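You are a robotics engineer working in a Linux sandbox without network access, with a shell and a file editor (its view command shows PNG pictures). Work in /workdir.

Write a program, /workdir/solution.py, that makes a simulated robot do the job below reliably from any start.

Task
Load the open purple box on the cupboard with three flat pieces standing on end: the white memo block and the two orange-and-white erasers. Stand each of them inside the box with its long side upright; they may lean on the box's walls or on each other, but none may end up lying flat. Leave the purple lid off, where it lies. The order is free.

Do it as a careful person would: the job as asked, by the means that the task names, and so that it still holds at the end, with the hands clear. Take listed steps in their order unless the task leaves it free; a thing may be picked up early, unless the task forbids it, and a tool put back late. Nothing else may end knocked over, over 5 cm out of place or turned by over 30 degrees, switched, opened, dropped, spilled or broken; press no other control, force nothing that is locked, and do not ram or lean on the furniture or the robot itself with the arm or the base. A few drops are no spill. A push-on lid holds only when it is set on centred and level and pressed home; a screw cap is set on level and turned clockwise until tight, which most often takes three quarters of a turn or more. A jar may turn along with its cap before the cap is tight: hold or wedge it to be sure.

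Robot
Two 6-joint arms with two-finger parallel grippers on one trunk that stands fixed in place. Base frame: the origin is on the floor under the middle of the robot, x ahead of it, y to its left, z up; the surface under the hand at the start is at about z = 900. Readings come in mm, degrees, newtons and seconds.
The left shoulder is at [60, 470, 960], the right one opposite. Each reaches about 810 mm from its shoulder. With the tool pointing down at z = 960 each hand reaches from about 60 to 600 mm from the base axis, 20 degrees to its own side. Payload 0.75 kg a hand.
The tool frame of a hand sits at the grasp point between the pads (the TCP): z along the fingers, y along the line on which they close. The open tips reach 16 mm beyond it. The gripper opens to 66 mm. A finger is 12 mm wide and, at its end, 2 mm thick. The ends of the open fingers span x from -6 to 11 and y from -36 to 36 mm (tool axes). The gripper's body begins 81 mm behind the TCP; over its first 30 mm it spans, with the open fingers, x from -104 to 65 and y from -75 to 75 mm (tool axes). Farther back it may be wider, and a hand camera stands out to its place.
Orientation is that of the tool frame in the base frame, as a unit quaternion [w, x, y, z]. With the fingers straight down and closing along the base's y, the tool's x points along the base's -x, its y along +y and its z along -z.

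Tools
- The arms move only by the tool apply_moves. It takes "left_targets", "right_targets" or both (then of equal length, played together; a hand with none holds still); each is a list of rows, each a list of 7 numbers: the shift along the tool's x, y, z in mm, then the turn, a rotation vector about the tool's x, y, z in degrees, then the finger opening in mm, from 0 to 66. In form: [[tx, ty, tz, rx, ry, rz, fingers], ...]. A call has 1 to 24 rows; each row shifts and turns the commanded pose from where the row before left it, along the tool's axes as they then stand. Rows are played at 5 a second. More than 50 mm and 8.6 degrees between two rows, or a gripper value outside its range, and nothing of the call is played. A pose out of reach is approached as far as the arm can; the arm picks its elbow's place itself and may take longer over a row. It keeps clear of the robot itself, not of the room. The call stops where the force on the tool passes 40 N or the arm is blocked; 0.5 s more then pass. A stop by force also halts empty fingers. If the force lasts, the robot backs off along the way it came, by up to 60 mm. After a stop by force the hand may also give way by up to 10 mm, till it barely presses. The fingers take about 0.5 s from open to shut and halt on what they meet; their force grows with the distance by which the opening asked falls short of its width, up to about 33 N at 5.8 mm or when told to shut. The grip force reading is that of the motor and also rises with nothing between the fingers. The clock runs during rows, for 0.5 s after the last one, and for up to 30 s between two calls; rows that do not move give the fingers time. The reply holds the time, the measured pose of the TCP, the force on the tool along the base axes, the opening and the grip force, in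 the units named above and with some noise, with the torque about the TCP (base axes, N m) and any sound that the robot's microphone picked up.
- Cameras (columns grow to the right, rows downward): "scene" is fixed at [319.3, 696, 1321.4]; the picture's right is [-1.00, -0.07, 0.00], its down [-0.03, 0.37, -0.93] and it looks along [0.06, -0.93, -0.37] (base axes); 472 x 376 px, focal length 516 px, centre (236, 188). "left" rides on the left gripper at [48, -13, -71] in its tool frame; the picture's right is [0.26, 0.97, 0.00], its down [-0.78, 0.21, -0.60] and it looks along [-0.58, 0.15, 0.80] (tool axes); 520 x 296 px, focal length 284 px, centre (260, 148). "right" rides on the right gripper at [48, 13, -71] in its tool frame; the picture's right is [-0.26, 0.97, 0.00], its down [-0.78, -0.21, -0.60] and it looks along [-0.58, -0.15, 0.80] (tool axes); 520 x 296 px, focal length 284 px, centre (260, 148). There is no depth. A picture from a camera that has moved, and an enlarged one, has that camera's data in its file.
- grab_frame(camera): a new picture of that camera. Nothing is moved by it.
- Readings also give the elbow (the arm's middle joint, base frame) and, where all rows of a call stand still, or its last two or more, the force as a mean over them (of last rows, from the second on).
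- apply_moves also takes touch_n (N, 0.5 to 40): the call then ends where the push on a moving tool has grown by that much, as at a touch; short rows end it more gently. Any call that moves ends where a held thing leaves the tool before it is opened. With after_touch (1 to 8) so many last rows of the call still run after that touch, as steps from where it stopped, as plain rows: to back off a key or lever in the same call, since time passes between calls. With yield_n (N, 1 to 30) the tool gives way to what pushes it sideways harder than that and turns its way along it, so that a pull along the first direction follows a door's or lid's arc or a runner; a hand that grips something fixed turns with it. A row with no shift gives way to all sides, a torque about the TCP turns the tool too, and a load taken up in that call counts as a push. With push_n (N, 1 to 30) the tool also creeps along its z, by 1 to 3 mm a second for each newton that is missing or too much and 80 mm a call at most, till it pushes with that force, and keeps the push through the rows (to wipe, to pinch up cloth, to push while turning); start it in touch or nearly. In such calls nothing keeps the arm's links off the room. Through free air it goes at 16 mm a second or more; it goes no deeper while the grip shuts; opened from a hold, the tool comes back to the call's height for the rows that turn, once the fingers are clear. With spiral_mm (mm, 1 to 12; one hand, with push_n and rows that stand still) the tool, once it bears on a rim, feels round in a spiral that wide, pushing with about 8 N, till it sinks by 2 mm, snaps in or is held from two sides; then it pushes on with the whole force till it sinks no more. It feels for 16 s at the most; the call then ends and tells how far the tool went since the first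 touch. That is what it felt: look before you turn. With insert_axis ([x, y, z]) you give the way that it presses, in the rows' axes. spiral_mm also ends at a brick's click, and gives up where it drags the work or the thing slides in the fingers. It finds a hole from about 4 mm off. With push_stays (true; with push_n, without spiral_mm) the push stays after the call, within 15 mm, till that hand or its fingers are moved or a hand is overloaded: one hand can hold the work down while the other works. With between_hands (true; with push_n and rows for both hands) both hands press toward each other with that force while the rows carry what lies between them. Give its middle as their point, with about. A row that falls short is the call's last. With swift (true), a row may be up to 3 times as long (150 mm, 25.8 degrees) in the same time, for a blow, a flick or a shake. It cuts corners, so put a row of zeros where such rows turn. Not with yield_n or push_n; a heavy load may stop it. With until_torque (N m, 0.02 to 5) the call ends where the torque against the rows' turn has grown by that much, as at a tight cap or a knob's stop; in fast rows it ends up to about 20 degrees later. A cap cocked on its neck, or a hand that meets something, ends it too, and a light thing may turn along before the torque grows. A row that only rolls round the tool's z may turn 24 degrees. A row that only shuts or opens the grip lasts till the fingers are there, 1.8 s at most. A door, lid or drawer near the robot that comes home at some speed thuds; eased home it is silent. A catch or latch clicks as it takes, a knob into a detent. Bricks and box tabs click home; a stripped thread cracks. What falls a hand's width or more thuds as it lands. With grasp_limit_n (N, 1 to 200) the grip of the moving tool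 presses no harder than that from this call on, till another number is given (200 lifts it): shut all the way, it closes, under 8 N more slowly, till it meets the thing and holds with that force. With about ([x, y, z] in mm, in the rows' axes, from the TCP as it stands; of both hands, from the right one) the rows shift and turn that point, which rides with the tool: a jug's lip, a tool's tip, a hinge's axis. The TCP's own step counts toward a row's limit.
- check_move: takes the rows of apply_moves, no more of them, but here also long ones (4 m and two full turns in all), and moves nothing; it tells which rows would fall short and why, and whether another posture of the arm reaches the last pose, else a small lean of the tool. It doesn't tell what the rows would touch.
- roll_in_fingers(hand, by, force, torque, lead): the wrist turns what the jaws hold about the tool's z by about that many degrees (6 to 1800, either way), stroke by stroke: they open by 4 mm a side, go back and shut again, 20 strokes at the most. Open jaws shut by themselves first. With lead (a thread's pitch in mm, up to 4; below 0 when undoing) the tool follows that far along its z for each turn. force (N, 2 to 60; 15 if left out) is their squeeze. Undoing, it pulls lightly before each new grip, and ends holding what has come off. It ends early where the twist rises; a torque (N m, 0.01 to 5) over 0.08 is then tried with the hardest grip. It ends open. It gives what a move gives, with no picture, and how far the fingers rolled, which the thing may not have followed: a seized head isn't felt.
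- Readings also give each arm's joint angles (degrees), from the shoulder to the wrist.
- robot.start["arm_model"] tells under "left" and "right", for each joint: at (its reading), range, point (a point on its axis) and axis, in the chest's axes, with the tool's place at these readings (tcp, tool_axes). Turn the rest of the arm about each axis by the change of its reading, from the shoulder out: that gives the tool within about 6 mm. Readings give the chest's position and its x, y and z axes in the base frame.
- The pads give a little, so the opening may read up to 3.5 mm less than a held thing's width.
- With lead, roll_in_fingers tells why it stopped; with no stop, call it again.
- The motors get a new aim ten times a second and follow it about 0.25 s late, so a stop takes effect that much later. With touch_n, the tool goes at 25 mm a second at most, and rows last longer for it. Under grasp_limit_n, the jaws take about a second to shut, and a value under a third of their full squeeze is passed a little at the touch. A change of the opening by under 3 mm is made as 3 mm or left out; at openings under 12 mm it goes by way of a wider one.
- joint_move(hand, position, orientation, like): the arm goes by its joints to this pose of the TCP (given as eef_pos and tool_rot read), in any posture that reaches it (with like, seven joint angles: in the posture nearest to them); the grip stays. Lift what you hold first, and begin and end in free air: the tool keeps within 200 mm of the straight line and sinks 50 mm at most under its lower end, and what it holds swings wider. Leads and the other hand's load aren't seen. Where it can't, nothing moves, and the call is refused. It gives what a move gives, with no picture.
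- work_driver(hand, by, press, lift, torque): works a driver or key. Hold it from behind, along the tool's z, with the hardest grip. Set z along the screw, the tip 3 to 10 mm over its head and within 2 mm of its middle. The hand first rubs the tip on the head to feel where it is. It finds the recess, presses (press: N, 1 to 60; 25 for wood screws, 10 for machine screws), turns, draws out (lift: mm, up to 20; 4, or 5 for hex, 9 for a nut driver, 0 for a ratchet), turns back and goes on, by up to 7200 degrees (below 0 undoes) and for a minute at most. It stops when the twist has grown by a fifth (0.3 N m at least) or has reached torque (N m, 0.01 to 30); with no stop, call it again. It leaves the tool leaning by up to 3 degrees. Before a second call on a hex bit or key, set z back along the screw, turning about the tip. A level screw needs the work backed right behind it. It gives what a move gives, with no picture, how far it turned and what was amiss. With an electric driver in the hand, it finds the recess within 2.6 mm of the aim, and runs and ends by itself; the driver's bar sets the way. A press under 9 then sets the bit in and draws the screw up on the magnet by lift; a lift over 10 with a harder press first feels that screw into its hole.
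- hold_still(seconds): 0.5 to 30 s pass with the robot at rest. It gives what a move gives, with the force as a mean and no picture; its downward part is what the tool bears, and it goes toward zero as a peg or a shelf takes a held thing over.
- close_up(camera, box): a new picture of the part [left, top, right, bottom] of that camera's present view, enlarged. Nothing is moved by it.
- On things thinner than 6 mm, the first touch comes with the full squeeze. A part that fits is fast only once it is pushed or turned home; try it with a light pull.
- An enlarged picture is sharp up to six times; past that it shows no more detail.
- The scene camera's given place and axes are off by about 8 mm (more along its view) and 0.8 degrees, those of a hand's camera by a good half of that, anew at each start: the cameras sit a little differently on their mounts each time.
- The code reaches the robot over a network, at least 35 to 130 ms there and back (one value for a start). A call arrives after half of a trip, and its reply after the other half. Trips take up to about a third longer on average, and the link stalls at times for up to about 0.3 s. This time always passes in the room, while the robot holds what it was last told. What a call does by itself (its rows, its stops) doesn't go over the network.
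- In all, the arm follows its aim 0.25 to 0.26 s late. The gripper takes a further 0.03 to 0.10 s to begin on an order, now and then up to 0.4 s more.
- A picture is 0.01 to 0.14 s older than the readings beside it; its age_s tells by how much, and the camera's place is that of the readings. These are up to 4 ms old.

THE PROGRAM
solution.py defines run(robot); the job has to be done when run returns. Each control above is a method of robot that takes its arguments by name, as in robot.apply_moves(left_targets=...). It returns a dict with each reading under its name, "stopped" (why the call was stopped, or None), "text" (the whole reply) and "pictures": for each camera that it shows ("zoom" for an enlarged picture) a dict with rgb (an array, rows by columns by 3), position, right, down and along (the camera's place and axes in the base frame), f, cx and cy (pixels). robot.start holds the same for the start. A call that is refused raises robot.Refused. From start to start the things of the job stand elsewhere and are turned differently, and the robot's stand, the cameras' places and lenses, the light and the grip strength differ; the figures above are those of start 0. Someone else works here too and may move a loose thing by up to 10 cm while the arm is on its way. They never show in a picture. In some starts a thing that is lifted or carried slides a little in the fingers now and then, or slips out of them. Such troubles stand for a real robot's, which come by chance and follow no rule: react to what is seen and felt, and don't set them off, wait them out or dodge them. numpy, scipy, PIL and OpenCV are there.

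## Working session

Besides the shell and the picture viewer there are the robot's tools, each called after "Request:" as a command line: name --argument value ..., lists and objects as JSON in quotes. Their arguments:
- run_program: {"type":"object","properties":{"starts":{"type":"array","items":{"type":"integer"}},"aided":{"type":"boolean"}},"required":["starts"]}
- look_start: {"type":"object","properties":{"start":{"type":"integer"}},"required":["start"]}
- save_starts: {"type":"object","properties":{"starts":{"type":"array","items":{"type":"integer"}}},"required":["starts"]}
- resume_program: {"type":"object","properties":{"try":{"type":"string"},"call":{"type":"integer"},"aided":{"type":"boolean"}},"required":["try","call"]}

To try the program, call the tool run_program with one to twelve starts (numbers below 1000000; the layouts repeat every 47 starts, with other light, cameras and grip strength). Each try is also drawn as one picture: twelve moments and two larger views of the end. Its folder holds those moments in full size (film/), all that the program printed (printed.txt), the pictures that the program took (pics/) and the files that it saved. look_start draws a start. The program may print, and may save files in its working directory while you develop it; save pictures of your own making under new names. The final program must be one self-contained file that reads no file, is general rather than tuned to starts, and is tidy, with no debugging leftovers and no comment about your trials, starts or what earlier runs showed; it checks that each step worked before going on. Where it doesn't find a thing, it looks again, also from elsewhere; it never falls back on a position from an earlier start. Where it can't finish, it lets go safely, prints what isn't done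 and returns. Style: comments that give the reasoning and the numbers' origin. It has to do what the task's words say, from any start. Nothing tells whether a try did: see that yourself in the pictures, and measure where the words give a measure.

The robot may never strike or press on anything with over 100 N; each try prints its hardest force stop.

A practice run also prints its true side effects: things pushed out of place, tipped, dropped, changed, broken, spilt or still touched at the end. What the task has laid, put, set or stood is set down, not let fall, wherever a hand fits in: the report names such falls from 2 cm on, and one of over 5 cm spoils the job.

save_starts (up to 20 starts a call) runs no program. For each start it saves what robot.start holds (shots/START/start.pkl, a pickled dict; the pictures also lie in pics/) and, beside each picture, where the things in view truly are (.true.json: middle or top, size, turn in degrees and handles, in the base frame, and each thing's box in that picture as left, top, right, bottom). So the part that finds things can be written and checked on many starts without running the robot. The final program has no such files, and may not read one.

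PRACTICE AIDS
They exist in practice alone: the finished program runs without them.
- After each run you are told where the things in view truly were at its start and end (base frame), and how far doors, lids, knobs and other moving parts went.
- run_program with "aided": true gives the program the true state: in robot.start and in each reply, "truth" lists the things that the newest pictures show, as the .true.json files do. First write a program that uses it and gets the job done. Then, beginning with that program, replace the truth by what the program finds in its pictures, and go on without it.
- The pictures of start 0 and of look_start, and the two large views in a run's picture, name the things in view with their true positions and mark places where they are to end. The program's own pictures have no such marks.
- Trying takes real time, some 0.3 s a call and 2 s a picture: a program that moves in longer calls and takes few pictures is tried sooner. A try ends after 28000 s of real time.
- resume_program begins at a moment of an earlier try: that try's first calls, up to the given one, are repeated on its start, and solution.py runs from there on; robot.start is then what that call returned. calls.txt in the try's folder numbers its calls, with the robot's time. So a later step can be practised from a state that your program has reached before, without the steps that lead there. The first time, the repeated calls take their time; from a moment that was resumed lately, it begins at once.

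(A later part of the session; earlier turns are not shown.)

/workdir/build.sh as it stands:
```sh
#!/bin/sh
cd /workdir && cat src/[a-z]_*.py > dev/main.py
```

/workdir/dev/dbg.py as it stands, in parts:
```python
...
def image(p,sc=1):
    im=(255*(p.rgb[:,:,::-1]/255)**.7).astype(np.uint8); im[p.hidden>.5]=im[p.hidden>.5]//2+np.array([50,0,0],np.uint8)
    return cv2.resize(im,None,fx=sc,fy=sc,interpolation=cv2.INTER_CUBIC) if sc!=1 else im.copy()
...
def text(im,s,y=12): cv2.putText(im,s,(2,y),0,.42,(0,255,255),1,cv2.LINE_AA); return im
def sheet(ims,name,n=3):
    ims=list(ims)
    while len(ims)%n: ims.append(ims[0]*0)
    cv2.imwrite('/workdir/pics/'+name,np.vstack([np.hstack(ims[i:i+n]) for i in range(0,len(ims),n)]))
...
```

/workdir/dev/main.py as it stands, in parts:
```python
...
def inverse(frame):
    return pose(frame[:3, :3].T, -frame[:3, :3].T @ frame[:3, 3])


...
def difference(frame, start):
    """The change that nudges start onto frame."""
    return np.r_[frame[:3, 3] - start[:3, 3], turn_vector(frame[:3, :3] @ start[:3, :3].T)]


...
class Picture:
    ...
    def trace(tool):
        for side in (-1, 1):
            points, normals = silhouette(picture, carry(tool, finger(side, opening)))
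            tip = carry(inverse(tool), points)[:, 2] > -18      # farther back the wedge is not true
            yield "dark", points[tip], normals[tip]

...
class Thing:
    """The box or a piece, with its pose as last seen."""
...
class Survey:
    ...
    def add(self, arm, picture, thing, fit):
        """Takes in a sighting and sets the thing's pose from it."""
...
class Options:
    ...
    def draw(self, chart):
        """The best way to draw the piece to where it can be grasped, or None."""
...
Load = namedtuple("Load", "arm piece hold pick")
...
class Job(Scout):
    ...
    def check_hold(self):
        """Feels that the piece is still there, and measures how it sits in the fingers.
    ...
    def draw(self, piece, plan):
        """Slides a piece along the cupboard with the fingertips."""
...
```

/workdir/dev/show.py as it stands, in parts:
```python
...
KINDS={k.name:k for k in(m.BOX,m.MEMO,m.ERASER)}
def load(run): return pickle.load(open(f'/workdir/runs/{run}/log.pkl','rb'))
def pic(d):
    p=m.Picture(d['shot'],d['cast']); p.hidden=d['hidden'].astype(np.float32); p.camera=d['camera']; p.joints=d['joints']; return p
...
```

```bash
cd /workdir; cat dev/wrap.py dev/extra.py; cat lg.sh; cat dev/show.py; cat dev/t5.py dev/t6.py; python3 summ.py
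```

```text
"dev wrapper: runs main with logging"
import sys,pickle,time,traceback,numpy as np
sys.path.insert(0,'/workdir/dev')
import main as m, dbg, cv2
LOG=open('log.txt','w'); state={'t':0,'truth':None,'n':0,'calls':0}; PICS=[]; FITS=[]; SENDS=[]
def log(*a): print('[%d %.0f]'%(state['calls'],state['t']),*a,file=LOG,flush=True)
r1=lambda v:np.round(v,1)
def P(M): return '%s yaw %.1f tilt %.1f'%(r1(M[:3,3]),m.bearing(M[:,0]),np.degrees(np.arccos(np.clip(M[2,2],-1,1))))
class Proxy:
    def __init__(s,r): s.r=r; s.start=r.start; s.Refused=r.Refused
    def __getattr__(s,n):
        f=getattr(s.r,n)
        def g(**k):
            x=f(**k); state['calls']+=1; state['t']=x.get('time_s',state['t']); state['reply']=x
            if x.get('truth'): state['truth']=x['truth']
            if x.get('stopped'): log('STOP',x['text'][:600])
            if n in('apply_moves','joint_move'):
                ex=[l for l in x['text'].split('\n') if l and 'joints allow' not in l and not l.startswith(('left_','right_','time_s','chest'))]
                if ex and ex!=state.get('ex'): log('  text',' | '.join(ex)[:300]); state['ex']=ex
            for p in (x.get('pictures') or {}).values(): state['shot']=p
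            return x
        return g
def hook(obj,name,after=None,before=None):
    f=getattr(obj,name)
    def g(*a,**k):
        if before: before(*a,**k)
        t=time.process_time()
        try: r=f(*a,**k)
        except m.Trouble as e:
            if not getattr(e,'told',0): log('TROUBLE in',name,e); e.told=1
            raise
        state['dt']=time.process_time()-t
        if after: after(r,*a,**k)
        return r
    setattr(obj,name,g)
def tr():
    T=state['truth']; T=T.get('things',T) if isinstance(T,dict) else T
    return ' '.join('%s%s t%s;'%(t['name'][:1],str([int(v) for v in t['centre']]).replace(' ',''),t.get('tilt')) for t in T or [] if t['name'] in('eraser','memo block') and 'centre' in t)
def onpic(p,arm,*a,**k):
    p.id=len(PICS); p.call=state['calls']
    for q in PICS[-6:-4]:
        if 'pic' in q: q['hidden']=q.pop('pic').hidden>.5
    PICS.append(dict(shot=state['shot'],arm=arm.name,cast=p.cast,joints=p.joints,camera=p.camera,mount=arm.mount,width=arm.width,truth=state['truth'],call=state['calls'],pic=p))
def onfit(f,p,kind,guess,spread,slack):
    FITS.append(dict(id=p.id,kind=kind.name,guess=guess,spread=spread,slack=slack,fit=f and tuple(f)))
def install():
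    hook(m.Arm,'picture',onpic); hook(m,'fit_thing',onfit)
    hook(m.Arm,'settle',lambda r,a,t,*x,**k: log('  settle' if r else 'SETTLE FAILED',a.name,r1(m.difference(a.tool(),t))))
    hook(m.Arm,'move',lambda r,a,t,*x,**k: log('  move',a.name,r1(t[:3,3]),'err',r1(m.difference(a.tool(),t)),'q',np.round(a.joints),'F',state['reply'][a.name+'_ft_force']))
    hook(m.Arm,'swing',lambda r,a,q: log('  swing',a.name,r1(a.tool()[:3,3]),'q',np.round(a.joints),'dq',r1(a.joints-q)))
    hook(m.Arm,'jump',lambda r,a,q: log('  jump',a.name,r1(a.tool()[:3,3]),'q',np.round(a.joints),'dq',r1(a.joints-q)))
    hook(m.Arm,'grip',lambda r,a,o,**k: log('  grip',a.name,o,a.width,state['reply'][a.name+'_finger_force']))
    def b(s,a,p,t,f): state['c0']=s.cost; state['p0']=t.pose
    hook(m.Survey,'add',lambda r,s,a,p,t,f: log(' seen#%d'%p.id,a.name,t.kind.name,'%.2f/%.2f'%(f.match,f.shown),'spot',t.spot,'dc %.1f'%(s.cost-state['c0']),P(t.pose),'d',r1(m.difference(t.pose,state['p0'])[:3])),b)
    hook(m.Job,'look',lambda r,j,a,t,**k: r or log('LOOK FAILED #%d'%(len(PICS)-1),t.kind.name))
    hook(m.Job,'calibrate',lambda r,j,a: log('calibrated' if a.calibrated else 'NOT CALIBRATED',a.name,r1(a.errors)))
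    hook(m.Job,'find_mount',lambda r,j,a: log('mount',a.name,r1(m.difference(a.mount,a.reported_mount))))
    hook(m.Job,'pick',None,lambda j,p,pl,*x: log('PICK',p.kind.name,pl.arm.name,pl.end,pl.tilt,'cost %.1f'%pl.cost))
    def sb(a,c,**k): state['s0']=(a.joints.copy(),a.command.copy())
    hook(m.Arm,'send',lambda r,a,c,**k: SENDS.append((state['calls'],a.name,*state['s0'],np.array(c),a.joints.copy(),a.lag_errors.copy())),sb)
    import extra; extra.install(m,hook,log,state,PICS,FITS,tr,P)
def run(robot,fn=None):
    install()
    try: (fn or m.run)(Proxy(robot))
    except Exception: log(traceback.format_exc()); traceback.print_exc(limit=-2,file=sys.stdout)
    for p in PICS:
        if 'pic' in p: p['hidden']=p.pop('pic').hidden>.5
    pickle.dump(dict(pics=PICS,fits=FITS,sends=SENDS,start=dict(robot.start)),open('log.pkl','wb'))
    print('done t',state['t'],'calls',state['calls'])
import numpy as np
def install(m,hook,log,state,PICS,FITS,tr,P):
    r1=lambda v:np.round(v,1)
    def chb(j): state['h0']=j.load.hold
    def ch(ok,j):
        a,p,h=j.load[:3]; d=m.difference(h,state['h0']); f=FITS[-1]['fit']
        big=np.abs(m.carry(h,p.kind.hull)-m.carry(state['h0'],p.kind.hull)).max()>2.5
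        log(('' if big or not ok else ' ')+'hold#%d'%(len(PICS)-1),ok,f and '%.2f/%.2f'%f[2:4],r1(d),'at',P(a.tool()@h),'w',a.width,tr())
    hook(m.Job,'check_hold',ch,chb)
    hook(m.Job,'seen_standing',lambda r,j,a,p: log((' ' if r else '')+'standing#%d'%(len(PICS)-1),r,p.kind.name[:4],FITS[-1]['fit'] and '%.2f/%.2f'%FITS[-1]['fit'][2:4],r1(p.pose[:3,3]),'lean %.0f'%np.degrees(np.arccos(abs(p.pose[2,0])))))
    hook(m.Job,'put',lambda r,j: log('PUT done',tr()))
    hook(m.Job,'let_go',None,lambda j,o: log('let go',P(j.load.arm.tool()@j.load.hold),'q',np.round(j.load.arm.joints[[2,4]])))
    hook(m.Job,'lay',None,lambda j,pl: log('LAY',r1(pl.grasp[:3,3])))
    hook(m.Job,'draw',lambda r,j,p,pl: log('drawn',P(p.pose)),lambda j,p,pl: log('DRAW',P(p.pose),'->',r1(pl.place[:2,3]),'open %.0f'%pl.opening))
    hook(m.Job,'recover',None,lambda j: log('RECOVER',tr()))
    import cv2
    hook(m.Job,'chart',lambda r,j: cv2.imwrite('chart%d.png'%state['calls'],r.bare*255))

    hook(m.Job,'lower',lambda r,j,s,d: log('lowered' if r else 'BLOCKED',r1(m.difference(j.load.arm.tool(),d))))
    hook(m.Job,'inspect',lambda r,j,p: log('inspected, unseen',[x.kind.name for x in r]))
    hook(m.Job,'find_box',None,lambda j,a: log('FIND BOX'))
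    hook(m.Picture,'lacks',lambda r,p,c,x: log('lacks#%d'%(len(PICS)-1),r))
#!/bin/sh
# high-level lines of the logs
for r in "$@"; do for d in /workdir/runs/$r; do echo "== $(basename $d)"; grep -E '^\[[0-9]+ [0-9]+\] [^ ]|^[A-Za-z]' $d/log.txt | grep -vE '\] (mount|calibrated) ' | cut -c1-${W:-190}; done; done
"show.py run ids... [run ids...]: pictures with their fits"
from dbg import *
import sys
KINDS={k.name:k for k in(m.BOX,m.MEMO,m.ERASER)}
def load(run): return pickle.load(open(f'/workdir/runs/{run}/log.pkl','rb'))
def pic(d):
    p=m.Picture(d['shot'],d['cast']); p.hidden=d['hidden'].astype(np.float32); p.camera=d['camera']; p.joints=d['joints']; return p
if __name__=='__main__':
    ims=[]
    for a in sys.argv[1:]:
        if 'start' in a: L=load(a); continue
        x=a.split('-')
        for i in range(int(x[0]),int(x[-1])+1):
            if i>=len(L['pics']): continue
            p=pic(L['pics'][i]); im=image(p); s='#%d c%d'%(i,L['pics'][i]['call'])
            for f in [f for f in L['fits'] if f['id']==i][:3]:
                k=KINDS[f['kind']]; draw(im,p,k,f['guess'],(0,0,255))
                if f['fit']: draw(im,p,k,f['fit'][0]); s+=' %.2f/%.2f'%f['fit'][2:4]
                else: s+=' None'
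            ims.append(text(im,s))
    sheet(ims,'m1.png')
"offline planner: shown layouts (no args) or random ones (seed range)"
from dbg import *
import os,json,time,sys
class R: pass
START=pickle.load(open('../shots/0/start.pkl','rb'))
def chart(x0,y0):
    c=m.Chart.__new__(m.Chart); xs,ys=np.meshgrid(*(np.arange(a,b,3) for a,b in m.AREA.T))
    b=(xs>x0-295)&(xs<x0+135)&(ys>y0-65)&~((abs(xs-x0)<54)&(abs(ys-y0)<55))&~((abs(xs-580)<110)&(abs(ys-y0-570)<82))
    c.bare=b.astype(np.uint8); return c
def layout(s):
    T=json.load(open(f'../shots/{s}/pics/000_scene.true.json'))['things']; out=[]; x0,y0=580,None
    for t in T:
        if t['name']=='slotted lid': x0,y0=t['centre'][:2]
        if t['name']=='notebook' and y0 is None: y0=t['centre'][1]-570
        k,O=truth(t)
        if k: out.append(m.Thing(k,m.lying(k,*O[:2,3],m.bearing(O[:,0]))))
    return out,x0,y0
SH=sorted(int(x) for x in os.listdir('../shots'))
def rand(seed):
    g=np.random.default_rng(seed); T,x0,y0=layout(SH[seed%len(SH)]); c=chart(x0,y0)
    while 1:
        N=[m.Thing(t.kind,m.lying(t.kind,*(t.pose[:2,3]+g.uniform(-1,1,2)*(25 if t.kind is m.BOX else 50)),g.uniform(0,360))) for t in T]
        if all(c.is_bare(m.carry(t.pose,m.cuboid(t.kind.size+10))) for t in N) and all(m.distance_to(m.carry(a.pose,m.edge_points(m.cuboid(a.kind.size),4)),b).min()>15 and np.linalg.norm((a.pose-b.pose)[:2,3])>(60 if m.BOX.name in(a.kind.name,b.kind.name) else 30) for a in N for b in N if a is not b): return N,x0,y0
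def sim(name,T,x0,y0):
    r=R(); r.start=START; j=m.Job(r); out=[name]; t0=time.time()
    j.box=[t for t in T if t.kind is m.BOX][0]; j.pieces=[t for t in T if t.kind is not m.BOX]
    init=' '.join('%s%s%.0f'%(t.kind.name[0],t.pose[:2,3].round(),m.bearing(t.pose[:,0])) for t in T)
    for a in j.arms: a.calibrated=True
    j.chart=lambda: chart(x0,y0)
    def pick(p,pl): j.load=m.Load(pl.arm,p,m.inverse(pl.grasp)@p.pose,pl); out.append('| %s %s a%d c%.1f'%(p.kind.name[:3],pl.arm.name[0],pl.tilt,pl.cost))
    def put():
        a,p,h,e=j.load; e=e.end; u=m.best_put(a,p.kind,h,m.stands(p.kind,e,j.box,j.standing()),j.things())
        if u is None: raise m.Trouble('no put')
        p.pose=u.stand.place; ln=np.degrees(np.arccos(abs(p.pose[2,0]))); p.pose=j.on_foot(p); p.standing=True; j.load=None; out.append('h%.0f l%.0f q%.0f/%.0f'%(u.stand.heading,ln,*a.solve(u.down)[[2,4]]))
    def lay(pl): pl=pl.grasp@j.load.hold; j.load.piece.pose=pl; j.load=None; out.append('LAY%s%.0f'%(pl[:2,3].round(),m.bearing(pl[:,0])))
    def draw(p,pl): out.append('| DRAW %s %s%s c%.1f'%(p.kind.name[:3],pl.arm.name[0],(pl.place-p.pose)[:2,3].round(),pl.cost)); p.pose=pl.place
    j.pick,j.put,j.lay,j.draw=pick,put,lay,draw
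    try:
        for i in range(9):
            w=[p for p in j.pieces if not p.standing]
            if not w: break
            j.advance(w)
        else: raise m.Trouble('loop')
    except m.Trouble as e: out.append('FAIL %s %s'%(e,init))
    print(*out,'%.0fs'%(time.time()-t0),flush=True)
if __name__=='__main__':
    if sys.argv[1]=='s':
        for s in (map(int,sys.argv[2:]) if sys.argv[2:] else SH): sim(str(s),*layout(s))
    else:
        for s in map(int,sys.argv[2:]): sim('r%d'%s,*rand(s))
"refit logged fits"
from show import *
L=load(sys.argv[1])
for f in L['fits']:
    d=L['pics'][f['id']]; p=pic(d); k=KINDS[f['kind']]
    g=m.fit_thing(p,k,f['guess'],f['spread'],f['slack'])
    o=f['fit']
    W=g and d['camera']@g.seen
    print(f['id'],f['kind'][:4],f['slack'],o and '%.2f/%.2f'%o[2:4],'->',g and '%.2f/%.2f'%g[2:4], g and o and np.round(m.difference(g.seen,o[0]),1), g and (np.round(W[:3,3]), round(np.degrees(np.arccos(W[2,2])),1)))
0 L [273.4, 97.1, 1089.5] R [273.3, -98.9, 1090.0] scene [ 319.3  696.  1321.4] [ 0.0643 -0.9265 -0.3707] 516.5 283.8
     memo block [479.0, 24.0, 907.0] [58.0, 82.0, 14.0] 42.0 0 [900.0, 914.0] True
     eraser [353.0, 144.0, 906.0] [62.0, 22.0, 12.0] 24.0 0 [900.0, 912.0] True
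     eraser [429.0, -72.0, 906.0] [62.0, 22.0, 12.0] 106.0 0 [900.0, 912.0] True
     slot box [540.0, -116.0, 929.0] [100.0, 102.0, 59.0] 82.0 0 [900.0, 959.0] True
     slotted lid [580.0, -240.0, 904.0] [100.0, 102.0, 8.0] 0.0 0 [900.0, 908.0] False
     notebook [580.0, 330.0, 906.0] [155.0, 210.0, 13.0] 90.0 0 [900.0, 913.0] False
1 L [300.2, 188.4, 1091.0] R [265.8, -117.4, 1089.8] scene [ 510.2 -720.7 1282.8] [-0.1738  0.9324 -0.3169] 516.2 283.8
     memo block [627.0, 185.0, 907.0] [58.0, 82.0, 14.0] 126.0 0 [900.0, 914.0] True
     eraser [310.0, 53.0, 906.0] [62.0, 22.0, 12.0] 89.0 0 [900.0, 912.0] True
     eraser [455.0, -31.0, 906.0] [62.0, 22.0, 12.0] 36.0 0 [900.0, 912.0] True
     slotted lid [580.0, -190.0, 904.0] [100.0, 102.0, 8.0] 0.0 0 [900.0, 908.0] True
     notebook [580.0, 380.0, 906.0] [155.0, 210.0, 13.0] 90.0 0 [900.0, 913.0] True
     slot box [621.0, -45.0, 929.0] [100.0, 102.0, 59.0] -141.0 0 [900.0, 959.0] True
     book [543.0, 526.0, 1017.0] [32.0, 160.0, 235.0] -90.0 0 [900.0, 1135.0] True
     glue stick [380.0, 600.0, 948.0] [25.0, 24.0, 97.0] 0.0 0 [900.0, 997.0] True
3 L [311.9, 168.7, 1089.9] R [280.4, -75.1, 1088.9] scene [  65.8  734.2 1212.6] [ 0.4786 -0.8554 -0.1983] 516.5 283.8
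     memo block [572.0, 106.0, 907.0] [58.0, 82.0, 14.0] -72.0 0 [900.0, 914.0] True
     eraser [481.0, 172.0, 906.0] [62.0, 22.0, 12.0] 134.0 0 [900.0, 912.0] True
     eraser [347.0, -57.0, 906.0] [62.0, 22.0, 12.0] 134.0 0 [900.0, 912.0] True
     slot box [576.0, -11.0, 929.0] [100.0, 102.0, 59.0] 169.0 0 [900.0, 959.0] True
     slotted lid [580.0, -190.0, 904.0] [100.0, 102.0, 8.0] 0.0 0 [900.0, 908.0] True
     notebook [580.0, 380.0, 906.0] [155.0, 210.0, 13.0] 90.0 0 [900.0, 913.0] True
     book [543.0, 526.0, 1017.0] [32.0, 160.0, 235.0] -90.0 0 [900.0, 1135.0] False
4 L [267.2, 114.1, 1121.3] R [281.5, -70.0, 1089.1] scene [ 214.3  755.  1368.6] [ 0.3178 -0.8777 -0.3585] 488.9 283.8
     memo block [701.0, 161.0, 907.0] [58.0, 82.0, 14.0] 58.0 0 [900.0, 914.0] True
     eraser [433.0, 63.0, 906.0] [62.0, 22.0, 12.0] 173.0 0 [900.0, 912.0] True
     eraser [445.0, -32.0, 906.0] [62.0, 22.0, 12.0] 88.0 0 [900.0, 912.0] True
     slot box [639.0, 8.0, 929.0] [100.0, 102.0, 59.0] 46.0 0 [900.0, 959.0] True
     slotted lid [630.0, -240.0, 904.0] [100.0, 102.0, 8.0] 0.0 0 [900.0, 908.0] True
6 L [284.8, 210.9, 1142.2] R [300.6, -470.0, 1157.5] scene [ -15.5  752.7 1251.5] [ 0.4977 -0.8241 -0.2705] 440.5 283.8
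     memo block [613.0, 254.0, 907.0] [58.0, 82.0, 14.0] 153.0 0 [900.0, 914.0] True
     eraser [461.0, 275.0, 906.0] [62.0, 22.0, 12.0] -37.0 0 [900.0, 912.0] True
     eraser [338.0, -12.0, 906.0] [62.0, 22.0, 12.0] 99.0 0 [900.0, 912.0] True
     slot box [499.0, 42.0, 929.0] [100.0, 102.0, 59.0] 9.0 0 [900.0, 959.0] True
     notebook [580.0, 430.0, 906.0] [155.0, 210.0, 13.0] 90.0 0 [900.0, 913.0] True
7 L [371.7, 273.8, 1090.8] R [279.4, -77.0, 1089.1] scene [ 150.7  806.2 1223.8] [ 0.2292 -0.9478 -0.2218] 516.5 283.8
     memo block [433.0, 196.0, 907.0] [58.0, 82.0, 14.0] 160.0 0 [900.0, 914.0] True
     eraser [329.0, 132.0, 906.0] [62.0, 22.0, 12.0] 19.0 0 [900.0, 912.0] True
     eraser [362.0, 8.0, 906.0] [62.0, 22.0, 12.0] -106.0 0 [900.0, 912.0] True
     notebook [580.0, 430.0, 906.0] [155.0, 210.0, 13.0] 90.0 0 [900.0, 913.0] True
     slot box [544.0, 50.0, 929.0] [100.0, 102.0, 59.0] -63.0 0 [900.0, 959.0] True
     book [543.0, 576.0, 1017.0] [32.0, 160.0, 235.0] -90.0 0 [900.0, 1135.0] False
     slotted lid [580.0, -140.0, 904.0] [100.0, 102.0, 8.0] 0.0 0 [900.0, 908.0] True
     book [543.0, 613.0, 1017.0] [32.0, 160.0, 235.0] -90.0 0 [900.0, 1135.0] False
8 L [377.9, 323.0, 1090.8] R [289.5, -22.4, 1088.9] scene [ 523.6 -605.2 1241.5] [-0.2046  0.9454 -0.2535] 470.0 283.8
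     memo block [602.0, 280.0, 907.0] [58.0, 82.0, 14.0] -180.0 0 [900.0, 914.0] True
     eraser [402.0, 119.0, 906.0] [62.0, 22.0, 12.0] -102.0 0 [900.0, 912.0] True
     eraser [345.0, 78.0, 906.0] [62.0, 22.0, 12.0] -53.0 0 [900.0, 912.0] True
     notebook [580.0, 480.0, 906.0] [155.0, 210.0, 13.0] 90.0 0 [900.0, 913.0] True
     slotted lid [580.0, -90.0, 904.0] [100.0, 102.0, 8.0] 0.0 0 [900.0, 908.0] True
     book [543.0, 626.0, 1017.0] [32.0, 160.0, 235.0] -90.0 0 [900.0, 1135.0] True
     book [543.0, 663.0, 1017.0] [32.0, 160.0, 235.0] -90.0 0 [900.0, 1135.0] True
     slot box [640.0, 99.0, 929.0] [100.0, 102.0, 59.0] 53.0 0 [900.0, 959.0] True
     glue stick [380.0, 700.0, 948.0] [25.0, 24.0, 97.0] 0.0 0 [900.0, 997.0] True
     book [543.0, 700.0, 1017.0] [32.0, 160.0, 235.0] -90.0 0 [900.0, 1135.0] True
9 L [293.9, 750.4, 1076.9] R [284.3, -57.0, 1088.6] scene [-290.6  896.6 1237. ] [ 0.7595 -0.6289 -0.1665] 428.7 283.8
     memo block [561.0, 195.0, 907.0] [58.0, 82.0, 14.0] -107.0 0 [900.0, 914.0] True
     eraser [409.0, 162.0, 906.0] [62.0, 22.0, 12.0] -124.0 0 [900.0, 912.0] True
     eraser [511.0, -184.0, 906.0] [62.0, 22.0, 12.0] -17.0 0 [900.0, 912.0] True
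     glue stick [430.0, 650.0, 948.0] [25.0, 24.0, 97.0] 0.0 0 [900.0, 997.0] True
     book [593.0, 650.0, 1017.0] [32.0, 160.0, 235.0] -90.0 0 [900.0, 1135.0] True
     book [593.0, 613.0, 1017.0] [32.0, 160.0, 235.0] -90.0 0 [900.0, 1135.0] True
     book [593.0, 576.0, 1017.0] [32.0, 160.0, 235.0] -90.0 0 [900.0, 1135.0] True
     slot box [560.0, 88.0, 929.0] [100.0, 102.0, 59.0] -93.0 0 [900.0, 959.0] True
     slotted lid [630.0, -140.0, 904.0] [100.0, 102.0, 8.0] 0.0 0 [900.0, 908.0] True
10 L [312.9, 732.8, 1076.0] R [264.5, -118.7, 1131.3] scene [ 373.6 -604.2 1431.9] [-0.019   0.8362 -0.5481] 456.2 283.8
     memo block [628.0, 239.0, 907.0] [58.0, 82.0, 14.0] 43.0 0 [900.0, 914.0] True
     eraser [392.0, 10.0, 906.0] [62.0, 22.0, 12.0] -116.0 0 [900.0, 912.0] True
     eraser [455.0, -172.0, 906.0] [62.0, 22.0, 12.0] -20.0 0 [900.0, 912.0] True
     glue stick [380.0, 650.0, 948.0] [25.0, 24.0, 97.0] 0.0 0 [900.0, 997.0] True
     book [543.0, 650.0, 1017.0] [32.0, 160.0, 235.0] -90.0 0 [900.0, 1135.0] True
     book [543.0, 613.0, 1017.0] [32.0, 160.0, 235.0] -90.0 0 [900.0, 1135.0] True
     book [543.0, 576.0, 1017.0] [32.0, 160.0, 235.0] -90.0 0 [900.0, 1135.0] True
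     slot box [509.0, 33.0, 929.0] [100.0, 102.0, 59.0] 19.0 0 [900.0, 959.0] True
     slotted lid [580.0, -140.0, 904.0] [100.0, 102.0, 8.0] 0.0 0 [900.0, 908.0] True
     notebook [580.0, 430.0, 906.0] [155.0, 210.0, 13.0] 90.0 0 [900.0, 913.0] True
11 L [298.0, 191.9, 1090.8] R [275.0, -93.5, 1090.0] scene [ 552.6 -667.3 1183.2] [-0.2708  0.9439 -0.1887] 516.5 283.8
     memo block [543.0, 164.0, 907.0] [58.0, 82.0, 14.0] -100.0 0 [900.0, 914.0] True
     eraser [411.0, 102.0, 906.0] [62.0, 22.0, 12.0] 141.0 0 [900.0, 912.0] True
     eraser [373.0, 9.0, 906.0] [62.0, 22.0, 12.0] -117.0 0 [900.0, 912.0] True
     slot box [561.0, -46.0, 929.0] [100.0, 102.0, 59.0] 73.0 0 [900.0, 959.0] True
     slotted lid [580.0, -190.0, 904.0] [100.0, 102.0, 8.0] 0.0 0 [900.0, 908.0] True
     notebook [580.0, 380.0, 906.0] [155.0, 210.0, 13.0] 90.0 0 [900.0, 913.0] True
     book [543.0, 526.0, 1017.0] [32.0, 160.0, 235.0] -90.0 0 [900.0, 1135.0] True
     glue stick [380.0, 600.0, 948.0] [25.0, 24.0, 97.0] 0.0 0 [900.0, 997.0] True
     book [543.0, 563.0, 1017.0] [32.0, 160.0, 235.0] -90.0 0 [900.0, 1135.0] True
12 L [374.3, 283.2, 1090.8] R [300.7, -470.1, 1158.1] scene [-386.7  467.8 1225.3] [ 0.8377 -0.5079 -0.2008] 453.1 283.8
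     memo block [633.0, 289.0, 907.0] [58.0, 82.0, 14.0] 102.0 0 [900.0, 914.0] True
     eraser [327.0, 211.0, 906.0] [62.0, 22.0, 12.0] 91.0 0 [900.0, 912.0] True
     eraser [394.0, 46.0, 906.0] [62.0, 22.0, 12.0] -164.0 0 [900.0, 912.0] True
     slot box [633.0, 139.0, 929.0] [100.0, 102.0, 59.0] 173.0 0 [900.0, 959.0] True
     slotted lid [580.0, 10.0, 904.0] [100.0, 102.0, 8.0] 0.0 0 [900.0, 908.0] True
     notebook [580.0, 580.0, 906.0] [155.0, 210.0, 13.0] 90.0 0 [900.0, 913.0] False
13 L [313.1, 166.3, 1090.7] R [273.6, -96.5, 1122.6] scene [  63.7  739.8 1252.2] [ 0.5002 -0.8325 -0.2382] 516.5 283.8
     memo block [619.0, 121.0, 907.0] [58.0, 82.0, 14.0] 3.0 0 [900.0, 914.0] True
     eraser [526.0, 188.0, 906.0] [62.0, 22.0, 12.0] -8.0 0 [900.0, 912.0] True
     eraser [341.0, -67.0, 906.0] [62.0, 22.0, 12.0] -126.0 0 [900.0, 912.0] True
     slot box [557.0, -22.0, 929.0] [100.0, 102.0, 59.0] 48.0 0 [900.0, 959.0] True
     slotted lid [580.0, -190.0, 904.0] [100.0, 102.0, 8.0] 0.0 0 [900.0, 908.0] True
     notebook [580.0, 380.0, 906.0] [155.0, 210.0, 13.0] 90.0 0 [900.0, 913.0] True
     book [543.0, 526.0, 1017.0] [32.0, 160.0, 235.0] -90.0 0 [900.0, 1135.0] False
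15 L [311.8, 169.1, 1090.6] R [278.0, -84.6, 1089.5] scene [ 370.8 -608.9 1380.6] [-0.0274  0.8932 -0.4488] 505.4 283.8
     memo block [533.0, 240.0, 907.0] [58.0, 82.0, 14.0] 148.0 0 [900.0, 914.0] True
     eraser [536.0, 143.0, 906.0] [62.0, 22.0, 12.0] 27.0 0 [900.0, 912.0] True
     eraser [388.0, -55.0, 906.0] [62.0, 22.0, 12.0] 112.0 0 [900.0, 912.0] True
     slot box [590.0, 28.0, 929.0] [100.0, 102.0, 59.0] -107.0 0 [900.0, 959.0] True
     slotted lid [580.0, -190.0, 904.0] [100.0, 102.0, 8.0] 0.0 0 [900.0, 908.0] True
     notebook [580.0, 380.0, 906.0] [155.0, 210.0, 13.0] 90.0 0 [900.0, 913.0] True
     book [543.0, 526.0, 1017.0] [32.0, 160.0, 235.0] -90.0 0 [900.0, 1135.0] True
16 L [358.6, 680.2, 1076.7] R [300.6, -187.3, 1113.6] scene [ 606.2 -945.2 1530.7] [-0.1816  0.8575 -0.4814] 516.5 283.8
     memo block [474.0, 80.0, 907.0] [58.0, 82.0, 14.0] -68.0 0 [900.0, 914.0] True
     eraser [376.0, -69.0, 906.0] [62.0, 22.0, 12.0] -45.0 0 [900.0, 912.0] True
     eraser [553.0, -156.0, 906.0] [62.0, 22.0, 12.0] -167.0 0 [900.0, 912.0] True
     glue stick [380.0, 500.0, 948.0] [25.0, 24.0, 97.0] 0.0 0 [900.0, 997.0] True
     book [543.0, 500.0, 1017.0] [32.0, 160.0, 235.0] -90.0 0 [900.0, 1135.0] True
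     book [543.0, 463.0, 1017.0] [32.0, 160.0, 235.0] -90.0 0 [900.0, 1135.0] True
     book [543.0, 426.0, 1017.0] [32.0, 160.0, 235.0] -90.0 0 [900.0, 1135.0] True
     slotted lid [580.0, -290.0, 904.0] [100.0, 102.0, 8.0] 0.0 0 [900.0, 908.0] True
     slot box [661.0, -133.0, 929.0] [100.0, 102.0, 59.0] -167.0 0 [900.0, 959.0] True
17 L [308.7, 174.3, 1090.3] R [280.3, -74.8, 1089.8] scene [ 623.1  696.6 1352.7] [-0.3088 -0.8514 -0.4239] 500.7 283.8
     memo block [407.0, 183.0, 907.0] [58.0, 82.0, 14.0] -78.0 0 [900.0, 914.0] True
     eraser [506.0, 168.0, 906.0] [62.0, 22.0, 12.0] 45.0 0 [900.0, 912.0] True
     eraser [398.0, -224.0, 906.0] [62.0, 22.0, 12.0] 94.0 0 [900.0, 912.0] True
     slotted lid [580.0, -190.0, 904.0] [100.0, 102.0, 8.0] 0.0 0 [900.0, 908.0] True
     slot box [617.0, -23.0, 929.0] [100.0, 102.0, 59.0] 148.0 0 [900.0, 959.0] True
     notebook [580.0, 380.0, 906.0] [155.0, 210.0, 13.0] 90.0 0 [900.0, 913.0] False
     book [543.0, 526.0, 1017.0] [32.0, 160.0, 235.0] -90.0 0 [900.0, 1135.0] True
18 L [274.0, 95.6, 1089.6] R [271.3, -100.2, 1089.6] scene [ 228.5  735.3 1271.7] [ 0.2263 -0.9329 -0.2803] 516.5 283.8
     memo block [402.0, 85.0, 907.0] [58.0, 82.0, 14.0] -93.0 0 [900.0, 914.0] True
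     eraser [513.0, 149.0, 906.0] [62.0, 22.0, 12.0] -23.0 0 [900.0, 912.0] True
     eraser [385.0, -143.0, 906.0] [62.0, 22.0, 12.0] -149.0 0 [900.0, 912.0] True
     slotted lid [580.0, -240.0, 904.0] [100.0, 102.0, 8.0] 0.0 0 [900.0, 908.0] True
     notebook [580.0, 330.0, 906.0] [155.0, 210.0, 13.0] 90.0 0 [900.0, 913.0] True
     slot box [681.0, -62.0, 929.0] [100.0, 102.0, 59.0] 61.0 0 [900.0, 959.0] True
19 L [327.3, 260.8, 1127.4] R [287.8, -37.6, 1088.8] scene [ 576.7  830.9 1383.5] [-0.2106 -0.8713 -0.4432] 516.5 283.8
     memo block [646.0, 206.0, 907.0] [58.0, 82.0, 14.0] -45.0 0 [900.0, 914.0] True
     eraser [339.0, 197.0, 906.0] [62.0, 22.0, 12.0] -63.0 0 [900.0, 912.0] True
     eraser [341.0, 58.0, 906.0] [62.0, 22.0, 12.0] 118.0 0 [900.0, 912.0] True
     slot box [491.0, 78.0, 929.0] [100.0, 102.0, 59.0] -1.0 0 [900.0, 959.0] True
     slotted lid [580.0, -90.0, 904.0] [100.0, 102.0, 8.0] 0.0 0 [900.0, 908.0] True
     notebook [580.0, 480.0, 906.0] [155.0, 210.0, 13.0] 90.0 0 [900.0, 913.0] False
     book [543.0, 626.0, 1017.0] [32.0, 160.0, 235.0] -90.0 0 [900.0, 1135.0] True
```

```bash
cd /workdir; cat dev/dbg.py; W=170 ./lg.sh '020_*' | grep -v '^left_\|^right_\|^time_s\|^chest' | cut -c1-170 | head -220
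```

```text
import main as m, numpy as np, cv2, pickle
np.set_printoptions(linewidth=200,suppress=True)
def image(p,sc=1):
    im=(255*(p.rgb[:,:,::-1]/255)**.7).astype(np.uint8); im[p.hidden>.5]=im[p.hidden>.5]//2+np.array([50,0,0],np.uint8)
    return cv2.resize(im,None,fx=sc,fy=sc,interpolation=cv2.INTER_CUBIC) if sc!=1 else im.copy()
def draw(im,p,kind,Z,col=(0,255,0),sc=1):
    for c,X,n in m.outlines(p,kind,Z):
        for u in (p.project(X)+.5)*sc-.5:
            if abs(u).max()<5000: cv2.circle(im,tuple(np.round(u).astype(int)),0 if sc==1 else 1,col,-1)
    return im
def text(im,s,y=12): cv2.putText(im,s,(2,y),0,.42,(0,255,255),1,cv2.LINE_AA); return im
def sheet(ims,name,n=3):
    ims=list(ims)
    while len(ims)%n: ims.append(ims[0]*0)
    cv2.imwrite('/workdir/pics/'+name,np.vstack([np.hstack(ims[i:i+n]) for i in range(0,len(ims),n)]))
def truth(t):
    k={'memo block':m.MEMO,'eraser':m.ERASER,'slot box':m.BOX}.get(t['name'])
    if k is None or 'centre' not in t: return None,None
    return k,m.pose(m.rot_z(t['yaw']+(90 if k is m.MEMO else 0)),t['centre'])
== 020_start16
[94 100] PICK eraser right -1 35 cost 1.0
[120 138] STOP time_s: 137.8
right jo
[120 138] TROUBLE in send the right arm stopped: stopped in row 7 (right hand): the held thing left the tool; the commanded pose is now the measured one
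[120 138] RECOVER m[474,80,907] t0; e[376,-69,906] t0; e[497,-192,906] t0;
[127 146] PICK eraser right -1 40 cost 0.9
[143 171] hold#57 False 0.72/0.61 [0. 0. 0. 0. 0. 0.] at [ 495.  -191.3  905.3] yaw -167.0 tilt 0.6 w 20.8 m[474,80,907] t0; e[376,-69,906] t0; e[498,-193,906] t0;
[145 175] STOP time_s: 175.3
right 
[145 175] TROUBLE in send the right arm stopped: stopped in row 7 (right hand): the held thing left the tool; the commanded pose is now the measured one
[145 175] RECOVER m[474,80,907] t0; e[376,-69,906] t0; e[426,-228,906] t180;
[152 183] PICK eraser right -1 40 cost 0.9
[182 227] LOOK FAILED #77 box
[183 227] lacks#78 False
[189 237] lowered [-0.5  1.   1.   0.  -0.5 -0.2]
[189 237] let go [ 694.5 -137.9  935.6] yaw 19.9 tilt 87.0 q [45. 42.]
[198 246] PUT done m[474,80,907] t0; e[376,-69,906] t0; e[696,-139,935] t90;
[198 246] PICK eraser right 1 35 cost 1.8
[231 292] LOOK FAILED #100 box
[232 292] lacks#101 False
[238 301] lowered [ 1.1 -0.1 -0.1  0.4 -0.6  0.2]
[238 301] let go [685.1 -98.1 934.7] yaw -153.5 tilt 87.2 q [49. 32.]
[247 309] PUT done m[474,80,907] t0; e[686,-100,935] t90; e[696,-139,935] t90;
[247 309] PICK memo block right 1 35 cost -0.5
[269 332] STOP time_s: 332.5
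[269 332] TROUBLE in send the right arm stopped: stopped in row 4 (right hand): the force on the tool passed its limit at 40 N (the readings are from after the stop); the
[269 332] RECOVER m[465,55,1027] t3; e[686,-100,935] t90; e[696,-139,935] t90;
[271 335] LAY [440.   68.5 919.4]
[277 342] lowered [-1.1  0.3  0.2 -0.4  0.2  0.1]
[277 342] let go [468.4  80.1 907.4] yaw 21.1 tilt 0.8 q [44. 60.]
[286 354] PICK memo block right 1 35 cost -0.5
[306 374] STOP time_s: 373.5
right
[306 374] TROUBLE in send the right arm stopped: stopped in row 7 (right hand): the held thing left the tool; the commanded pose is now the measured one
[306 374] RECOVER m[381,24,907] t0; e[686,-100,935] t90; e[696,-139,935] t90;
[320 387] PICK memo block right 1 35 cost -0.6
[345 418] hold#146 True 0.95/0.81 [ 1.1 -0.2  1.6  0.2  3.1  0.2] at [ 602.  -145.3 1034.6] yaw 33.2 tilt 91.4 w 57.0 m[606,-146,1035] t91; e[686,-100,935] t90; e[696,-13
[346 418] LOOK FAILED #147 box
[346 418] FIND BOX
[348 421] LOOK FAILED #148 box
[350 424] LOOK FAILED #149 box
[352 426] LOOK FAILED #150 box
[354 428] LOOK FAILED #151 box
[356 431] LOOK FAILED #152 box
[358 434] LOOK FAILED #153 box
[365 441] hold#157 True 0.99/0.80 [-5.3 -0.   7.2  0.2  2.9 -0.1] at [ 660.1 -130.3 1003.7] yaw 20.0 tilt 90.6 w 57.0 m[664,-131,1004] t91; e[686,-100,935] t90; e[696,-13
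[376 454] lowered [ 2.7 -1.2  6.5  0.1 -0.5  0.1]
[376 454] let go [ 674.  -130.1  951.8] yaw -167.3 tilt 88.6 q [45. 47.]
[385 463] standing#163 False memo 0.47/1.00 [ 672.5 -130.3  945.1] lean 0
[418 490] inspected, unseen ['memo block']
[418 490] PUT done m[671,-132,945] t90; e[686,-100,935] t90; e[696,-139,935] t90;
[451 524] inspected, unseen ['eraser', 'eraser', 'memo block']
== 020_start4
[81 82] PICK eraser left -1 35 cost 3.4
[92 102] LOOK FAILED #35 eraser
[92 102] TROUBLE in pick the eraser is no longer where it was
[92 102] RECOVER m[701,161,907] t0; e[480,28,906] t0; e[445,-32,906] t0;
[101 114] PICK eraser left -1 35 cost 3.5
[137 162] lowered [-0.6 -0.6  0.6 -0.1  0.2  0.1]
[137 162] let go [627.9  -5.2 935.2] yaw 41.0 tilt 90.0 q [43. 36.]
[146 172] PUT done m[701,161,907] t0; e[480,28,906] t0; e[626,-6,935] t90;
[146 172] PICK eraser left -1 35 cost 4.5
[176 205] hold#78 False 0.38/0.53 [0. 0. 0. 0. 0. 0.] at [ 604.    16.6 1000.1] yaw -44.8 tilt 86.5 w 20.9 m[701,161,907] t0; e[602,16,999] t87; e[626,-6,935] t90;
[186 217] lowered [ 0.7 -1.2  0.7 -0.6 -0.4  0.1]
[186 217] let go [614.5   8.6 935.6] yaw -41.0 tilt 87.2 q [49. 35.]
[195 227] PUT done m[701,161,907] t0; e[611,8,935] t90; e[626,-6,935] t90;
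[195 227] PICK memo block left -1 30 cost 4.2
[222 260] hold#97 True 1.00/0.80 [ 0.2  0.1  6.4 -0.1  8.   0.1] at [ 605.    32.5 1024.8] yaw 144.3 tilt 97.6 w 56.9 m[603,32,1026] t98; e[611,8,935] t90; e[626,-6,935] 
[224 260] TROUBLE in put there is no way into the box with the memo block as it is held
[224 260] RECOVER m[603,32,1026] t98; e[611,8,935] t90; e[626,-6,935] t90;
[225 263] LAY [675.6 178.9 920.6]
[233 278] lowered [ 0.6 -0.5 -0.6 -0.1 -0.4 -0. ]
[233 278] let go [706.5 159.3 912.2] yaw 147.9 tilt 7.4 q [28. 66.]
[242 288] PICK memo block left -1 30 cost 4.6
[265 313] hold#116 True 1.00/0.80 [-0.3 -0.1  2.   0.4  2.3  0.3] at [ 601.7   33.6 1027.6] yaw 151.2 tilt 91.8 w 56.9 m[600,33,1029] t92; e[611,8,935] t90; e[626,-6,935]
[267 313] TROUBLE in put there is no way into the box with the memo block as it is held
[267 313] RECOVER m[600,33,1029] t92; e[611,8,935] t90; e[626,-6,935] t90;
[268 317] LAY [678.5 176.6 920.2]
[272 325] hold#120 False None [0. 0. 0. 0. 0. 0.] at [ 666.9  177.2 1023.6] yaw 147.9 tilt 2.4 w 56.9 m[670,173,1014] t14; e[611,8,935] t90; e[626,-6,935] t90;
[275 331] lowered [ 0.4  0.6 -1.5  0.3 -0.3 -0.1]
[275 331] let go [708.5 159.  907.3] yaw 148.2 tilt 2.2 q [26. 66.]
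[310 368] PICK memo block left -1 40 cost 0.3
[328 390] hold#138 True 0.95/0.81 [0.2 2.2 0.4 0.4 0.2 0.8] at [717.8 155.8 906.9] yaw 147.4 tilt 0.3 w 57.2 m[716,155,907] t0; e[611,8,935] t90; e[626,-6,935] t90;
[332 394] hold#140 False None [0. 0. 0. 0. 0. 0.] at [ 701.3  159.9 1021.9] yaw 147.1 tilt 0.5 w 57.2 m[699,159,1025] t0; e[611,8,935] t90; e[626,-6,935] t90;
[332 394] LAY [643.1 192.5 919.5]
[335 396] hold#142 False None [0. 0. 0. 0. 0. 0.] at [ 664.2  173.7 1027.3] yaw 139.0 tilt 0.5 w 57.2 m[662,173,1027] t0; e[611,8,935] t90; e[626,-6,935] t90;
[339 403] lowered [-0.2 -0.6 -0.4 -0.5 -0.5 -0.1]
[339 403] let go [669.  169.2 907.2] yaw 138.8 tilt 0.7 q [68. 37.]
[347 413] PICK memo block left -1 30 cost 2.0
[381 450] LOOK FAILED #162 box
[382 450] lacks#163 False
[387 458] lowered [-0.1  0.2  0.1  0.1 -0.3 -0.2]
[387 458] let go [658.9 -17.4 944.5] yaw -155.1 tilt 90.1 q [31. 33.]
[396 467] PUT done m[657,-18,945] t90; e[611,8,935] t90; e[626,-6,935] t90;
[430 505] inspected, unseen ['memo block', 'eraser', 'eraser']
== 020_start8
[96 98] PICK eraser left 1 35 cost 0.6
[129 142] LOOK FAILED #57 box
[130 142] lacks#58 False
[137 152] lowered [-0.3  1.1  0.1  0.1 -0.1 -0.2]
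[137 152] let go [671.8  88.5 934.5] yaw 141.9 tilt 86.5 q [48. 35.]
[146 161] PUT done m[602,280,907] t0; e[673,87,935] t90; e[345,78,906] t0;
[146 161] PICK eraser left 1 35 cost 1.9
[160 177] hold#70 True 0.89/0.68 [-2.7  1.3  3.1 -0.3 -0.8  0.3] at [346.9  76.7 904.4] yaw -52.2 tilt 1.3 w 20.9 m[602,280,907] t0; e[673,87,935] t90; e[346,78,906] t0;
[169 190] hold#75 True 0.99/0.66 [ 1.5 -0.5 -2.3 -1.1  0.5 -0.7] at [ 576.   111.6 1066. ] yaw 177.1 tilt 86.7 w 20.9 m[602,280,907] t0; e[673,87,935] t90; e[579,110,1066
[182 202] lowered [-0.  -0.8 -0.5  0.2 -0.5 -0.4]
[182 202] let go [646.   77.  934.5] yaw 147.0 tilt 86.8 q [56. 32.]
[191 210] PUT done m[602,280,907] t0; e[673,87,935] t90; e[647,75,935] t90;
[191 210] PICK memo block left -1 35 cost 0.1
[215 239] hold#98 True 0.96/0.80 [ 1.1  0.4  0.9 -0.4  2.7 -0.2] at [ 610.7  183.6 1036.6] yaw 109.3 tilt 90.8 w 57.1 m[613,182,1036] t91; e[673,87,935] t90; e[647,75,935
[228 251] lowered [-0.   0.3 -0.1 -0.5 -0.1  0.2]
[228 251] let go [640.1  99.8 944.5] yaw -24.4 tilt 88.3 q [64. 27.]
[237 259] PUT done m[641,98,945] t90; e[673,87,935] t90; e[647,75,935] t90;
[245 261] standing#114 False eras None [672.8  87.6 932.9] lean 1
[246 261] standing#115 False eras None [646.1  76.8 935. ] lean 1
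[272 293] inspected, unseen ['eraser', 'eraser']
== 020_start9
[68 65] LOOK FAILED #25 box
[114 110] PICK eraser left 1 35 cost 0.6
[130 133] hold#55 False 0.53/0.39 [0. 0. 0. 0. 0. 0.] at [399.5 161.1 905.5] yaw -124.4 tilt 1.1 w 21.1 m[561,195,907] t0; e[409,162,906] t0; e[511,-184,906] t0;
[134 137] hold#57 True 0.91/0.74 [ 2.1 -0.7 -2.3 -1.3  0.5 -1.8] at [ 403.3  165.4 1023.2] yaw -122.8 tilt 0.9 w 21.1 m[561,195,907] t0; e[411,163,1023] t1; e[511,-184,90
[146 151] LOOK FAILED #65 box
[147 151] lacks#66 False
[152 159] lowered [ 0.1 -0.1 -0.1 -0.5 -0.3 -0.1]
[152 159] let go [532.9  56.1 934.5] yaw 81.2 tilt 87.0 q [60. 60.]
[161 167] PUT done m[561,195,907] t0; e[539,53,935] t90; e[511,-184,906] t0;
[187 195] PICK eraser right 1 20 cost 0.0
[207 221] LAY [ 441.6 -150.1  919.6]
[216 236] lowered [ 0.1 -0.7 -1.1  0.4  0.3  0. ]
[216 236] let go [ 430.3 -130.2  905.3] yaw 120.0 tilt 1.3 q [76. 73.]
[224 244] PICK eraser left -1 35 cost 0.9
[246 272] hold#102 False 0.46/0.63 [0. 0. 0. 0. 0. 0.] at [ 421.1 -110.6 1021.1] yaw 120.5 tilt 0.6 w 21.1 m[561,195,907] t0; e[539,53,935] t90; e[426,-113,1020] t0;
[258 284] LOOK FAILED #110 box
[259 284] lacks#111 False
[264 292] lowered [ 0.2 -0.4 -0.1  0.2 -0.4 -0. ]
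[264 292] let go [586.2  94.3 934.6] yaw -35.0 tilt 86.8 q [82. 17.]
[273 300] PUT done m[561,195,907] t0; e[539,53,935] t90; e[592,90,935] t90;
[273 300] PICK memo block left -1 35 cost -0.4
[293 320] hold#125 False 0.70/0.81 [0. 0. 0. 0. 0. 0.] at [ 548.2  198.2 1026. ] yaw 164.0 tilt 0.6 w 57.1 m[555,195,1027] t0; e[539,53,935] t90; e[592,90,935] t90;
[300 329] LOOK FAILED #129 box
[300 329] FIND BOX
[303 331] LOOK FAILED #131 box
[305 334] LOOK FAILED #132 box
[307 336] LOOK FAILED #133 box
[323 352] lowered [ 0.  -1.2 -0.8  0.1 -0.4 -0.4]
[323 352] let go [567.4  92.5 943.8] yaw 4.0 tilt 88.4 q [65. 54.]
[332 361] PUT done m[574,89,945] t90; e[539,53,935] t90; e[593,90,935] t90;
[342 363] inspected, unseen []
```

```bash
cd /workdir/dev; cat > t7.py <<'E'
"replay check_hold on logged pictures"
from show import *
import glob,os
class A: pass
class J(m.Job):
    def __init__(s,whole,close,mount,width,kind,hold):
        a=A(); a.mount=mount; a.width=width; s.w,s.c=whole,close
        s.load=m.Load(a,m.Thing(kind,None),hold,None)
    def view(s,*a,**k): return s.w
    def enlarged(s,*a,**k): return s.c
LAST=[]
_f=m.fit_thing
def ft(*a,**k):
    r=_f(*a,**k); LAST.append(r); return r
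m.fit_thing=ft
runs=[os.path.basename(os.path.dirname(p)) for a in sys.argv[1:] for p in sorted(glob.glob('/workdir/runs/%s/log.pkl'%a))]
n=bad=0; ims=[]; ms=[]
for run in runs:
    L=load(run); seen=set()
    for f in L['fits']:
        if abs(np.trace(f['spread'])-71)>1e-6 or f['id'] in seen or f['id']-1 in seen: continue
        i=f['id']; seen.add(i); d=L['pics'][i]
        hold=d['mount']@f['guess']; k=KINDS[f['kind']]
        j=J(pic(d),pic(L['pics'][i+1]),d['mount'],d['width'],k,hold); del LAST[:]
        ok=j.check_hold(); n+=1; bad+=not ok; g=LAST[-1]
        old=[x['fit'] for x in L['fits'] if x['id']==i+1 and x['fit']]
        dd=old and np.round(m.difference(j.load.hold,d['mount']@old[-1][0]),1)
        ms.append(g.match if g else 0)
        if not ok or len(LAST)>2 or g.match<.85 or np.abs(dd).max()>1:
            print(run,i+1,k.name[:4],ok,[x and round(x.match,2) for x in LAST],np.round(m.difference(j.load.hold,hold),1),'vs old',dd)
            im=image(j.c); draw(im,j.c,k,m.inverse(d['mount'])@hold,(0,0,255)); draw(im,j.c,k,m.inverse(d['mount'])@j.load.hold); ims.append(text(im,'%s #%d %s'%(run,i+1,ok)))
print(n,'holds',bad,'failed; mean match %.3f'%np.mean(ms))
if ims: sheet(ims[:12],'m1.png')
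E
cd /workdir; ./build.sh; cd dev; OMP_NUM_THREADS=1 python3 t7.py '019_*' '020_*'
```

```text
020_start16 57 eras False [np.float64(0.8), np.float64(0.72), np.float64(0.71), np.float64(0.71), np.float64(0.58), np.float64(0.64), np.float64(0.8), np.float64(0.72), np.float64(0.3), np.float64(0.31), np.float64(0.8), np.float64(0.72)] [0. 0. 0. 0. 0. 0.] vs old [ 0.4 -0.1 -0.1  0.9  1.3  0.7]
020_start4 69 eras True [np.float64(0.86), np.float64(0.76)] [-0.9 -2.1  1.3  0.1 -0.3 -0.2] vs old [-0.  0.  0. -0. -0. -0.]
020_start4 78 eras False [np.float64(0.72), np.float64(0.71), np.float64(0.72), np.float64(0.71), np.float64(0.72), np.float64(0.71), np.float64(0.69), np.float64(0.71), None, np.float64(0.54), np.float64(0.38)] [0. 0. 0. 0. 0. 0.] vs old [ 9.5  0.6 -8.3  2.9 15.7  1.4]
020_start4 94 memo True [np.float64(0.74), np.float64(0.77)] [-0.1 -0.1  0.1 -0.1 -0.1  0.2] vs old [-0.  0.  0. -0. -0. -0.]
020_start4 101 memo True [np.float64(0.74), np.float64(0.79)] [-0.  -0.1  0.1 -0.   0.1 -0.1] vs old [-0.  0.  0. -0.  0. -0.]
020_start4 113 memo True [np.float64(0.75), np.float64(0.78)] [-0.1 -0.1  0.1 -0.2 -0.1  0.3] vs old [-0.  0.  0.  0.  0. -0.]
020_start4 120 memo False [np.float64(0.08), np.float64(0.23), np.float64(0.46), np.float64(0.44), np.float64(0.12), np.float64(0.17), np.float64(0.08), np.float64(0.12), None, None] [0. 0. 0. 0. 0. 0.] vs old [ 4.  -0.3  4.3 -3.8 10.3  9. ]
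020_start4 140 memo False [None, None, None, None, None, None] [0. 0. 0. 0. 0. 0.] vs old []
020_start4 142 memo False [np.float64(0.65), np.float64(0.69), None, np.float64(0.23), None, None, np.float64(0.15), np.float64(0.64), None] [0. 0. 0. 0. 0. 0.] vs old [-16.7  -6.1 -36.6  -0.7 -25.   -1.1]
020_start4 154 memo True [np.float64(0.8), np.float64(0.8)] [ 0.1 -0.  -0.  -0.1 -0.   0.1] vs old [-0. -0.  0. -0.  0.  0.]
020_start9 55 eras False [np.float64(0.85), np.float64(0.75), np.float64(0.91), np.float64(0.75), np.float64(0.9), np.float64(0.75), np.float64(0.49), np.float64(0.67), None, np.float64(0.44), np.float64(0.53)] [0. 0. 0. 0. 0. 0.] vs old [-0.9  2.  13.6 -0.6 13.3  0.8]
020_start9 88 eras True [np.float64(0.74), np.float64(0.77)] [-0.4 -0.   0.4 -0.5 -0.3 -0.5] vs old [-0. -0.  0. -0.  0.  0.]
020_start9 102 eras False [np.float64(0.59), np.float64(0.65), np.float64(0.58), np.float64(0.64), np.float64(0.57), np.float64(0.63), np.float64(0.62), np.float64(0.63), None, np.float64(0.44), np.float64(0.46)] [0. 0. 0. 0. 0. 0.] vs old [-1.2  0.7  2.4 -1.2  2.1 -0.9]
020_start9 125 memo False [np.float64(0.73), np.float64(0.7), np.float64(0.74), np.float64(0.7), np.float64(0.59), np.float64(0.7), np.float64(0.74), np.float64(0.7), np.float64(0.6), np.float64(0.71), np.float64(0.73), np.float64(0.7)] [0. 0. 0. 0. 0. 0.] vs old [-0.1 -0.  -0.   0.1 -0.   0. ]
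68 holds 8 failed; mean match 0.867
```

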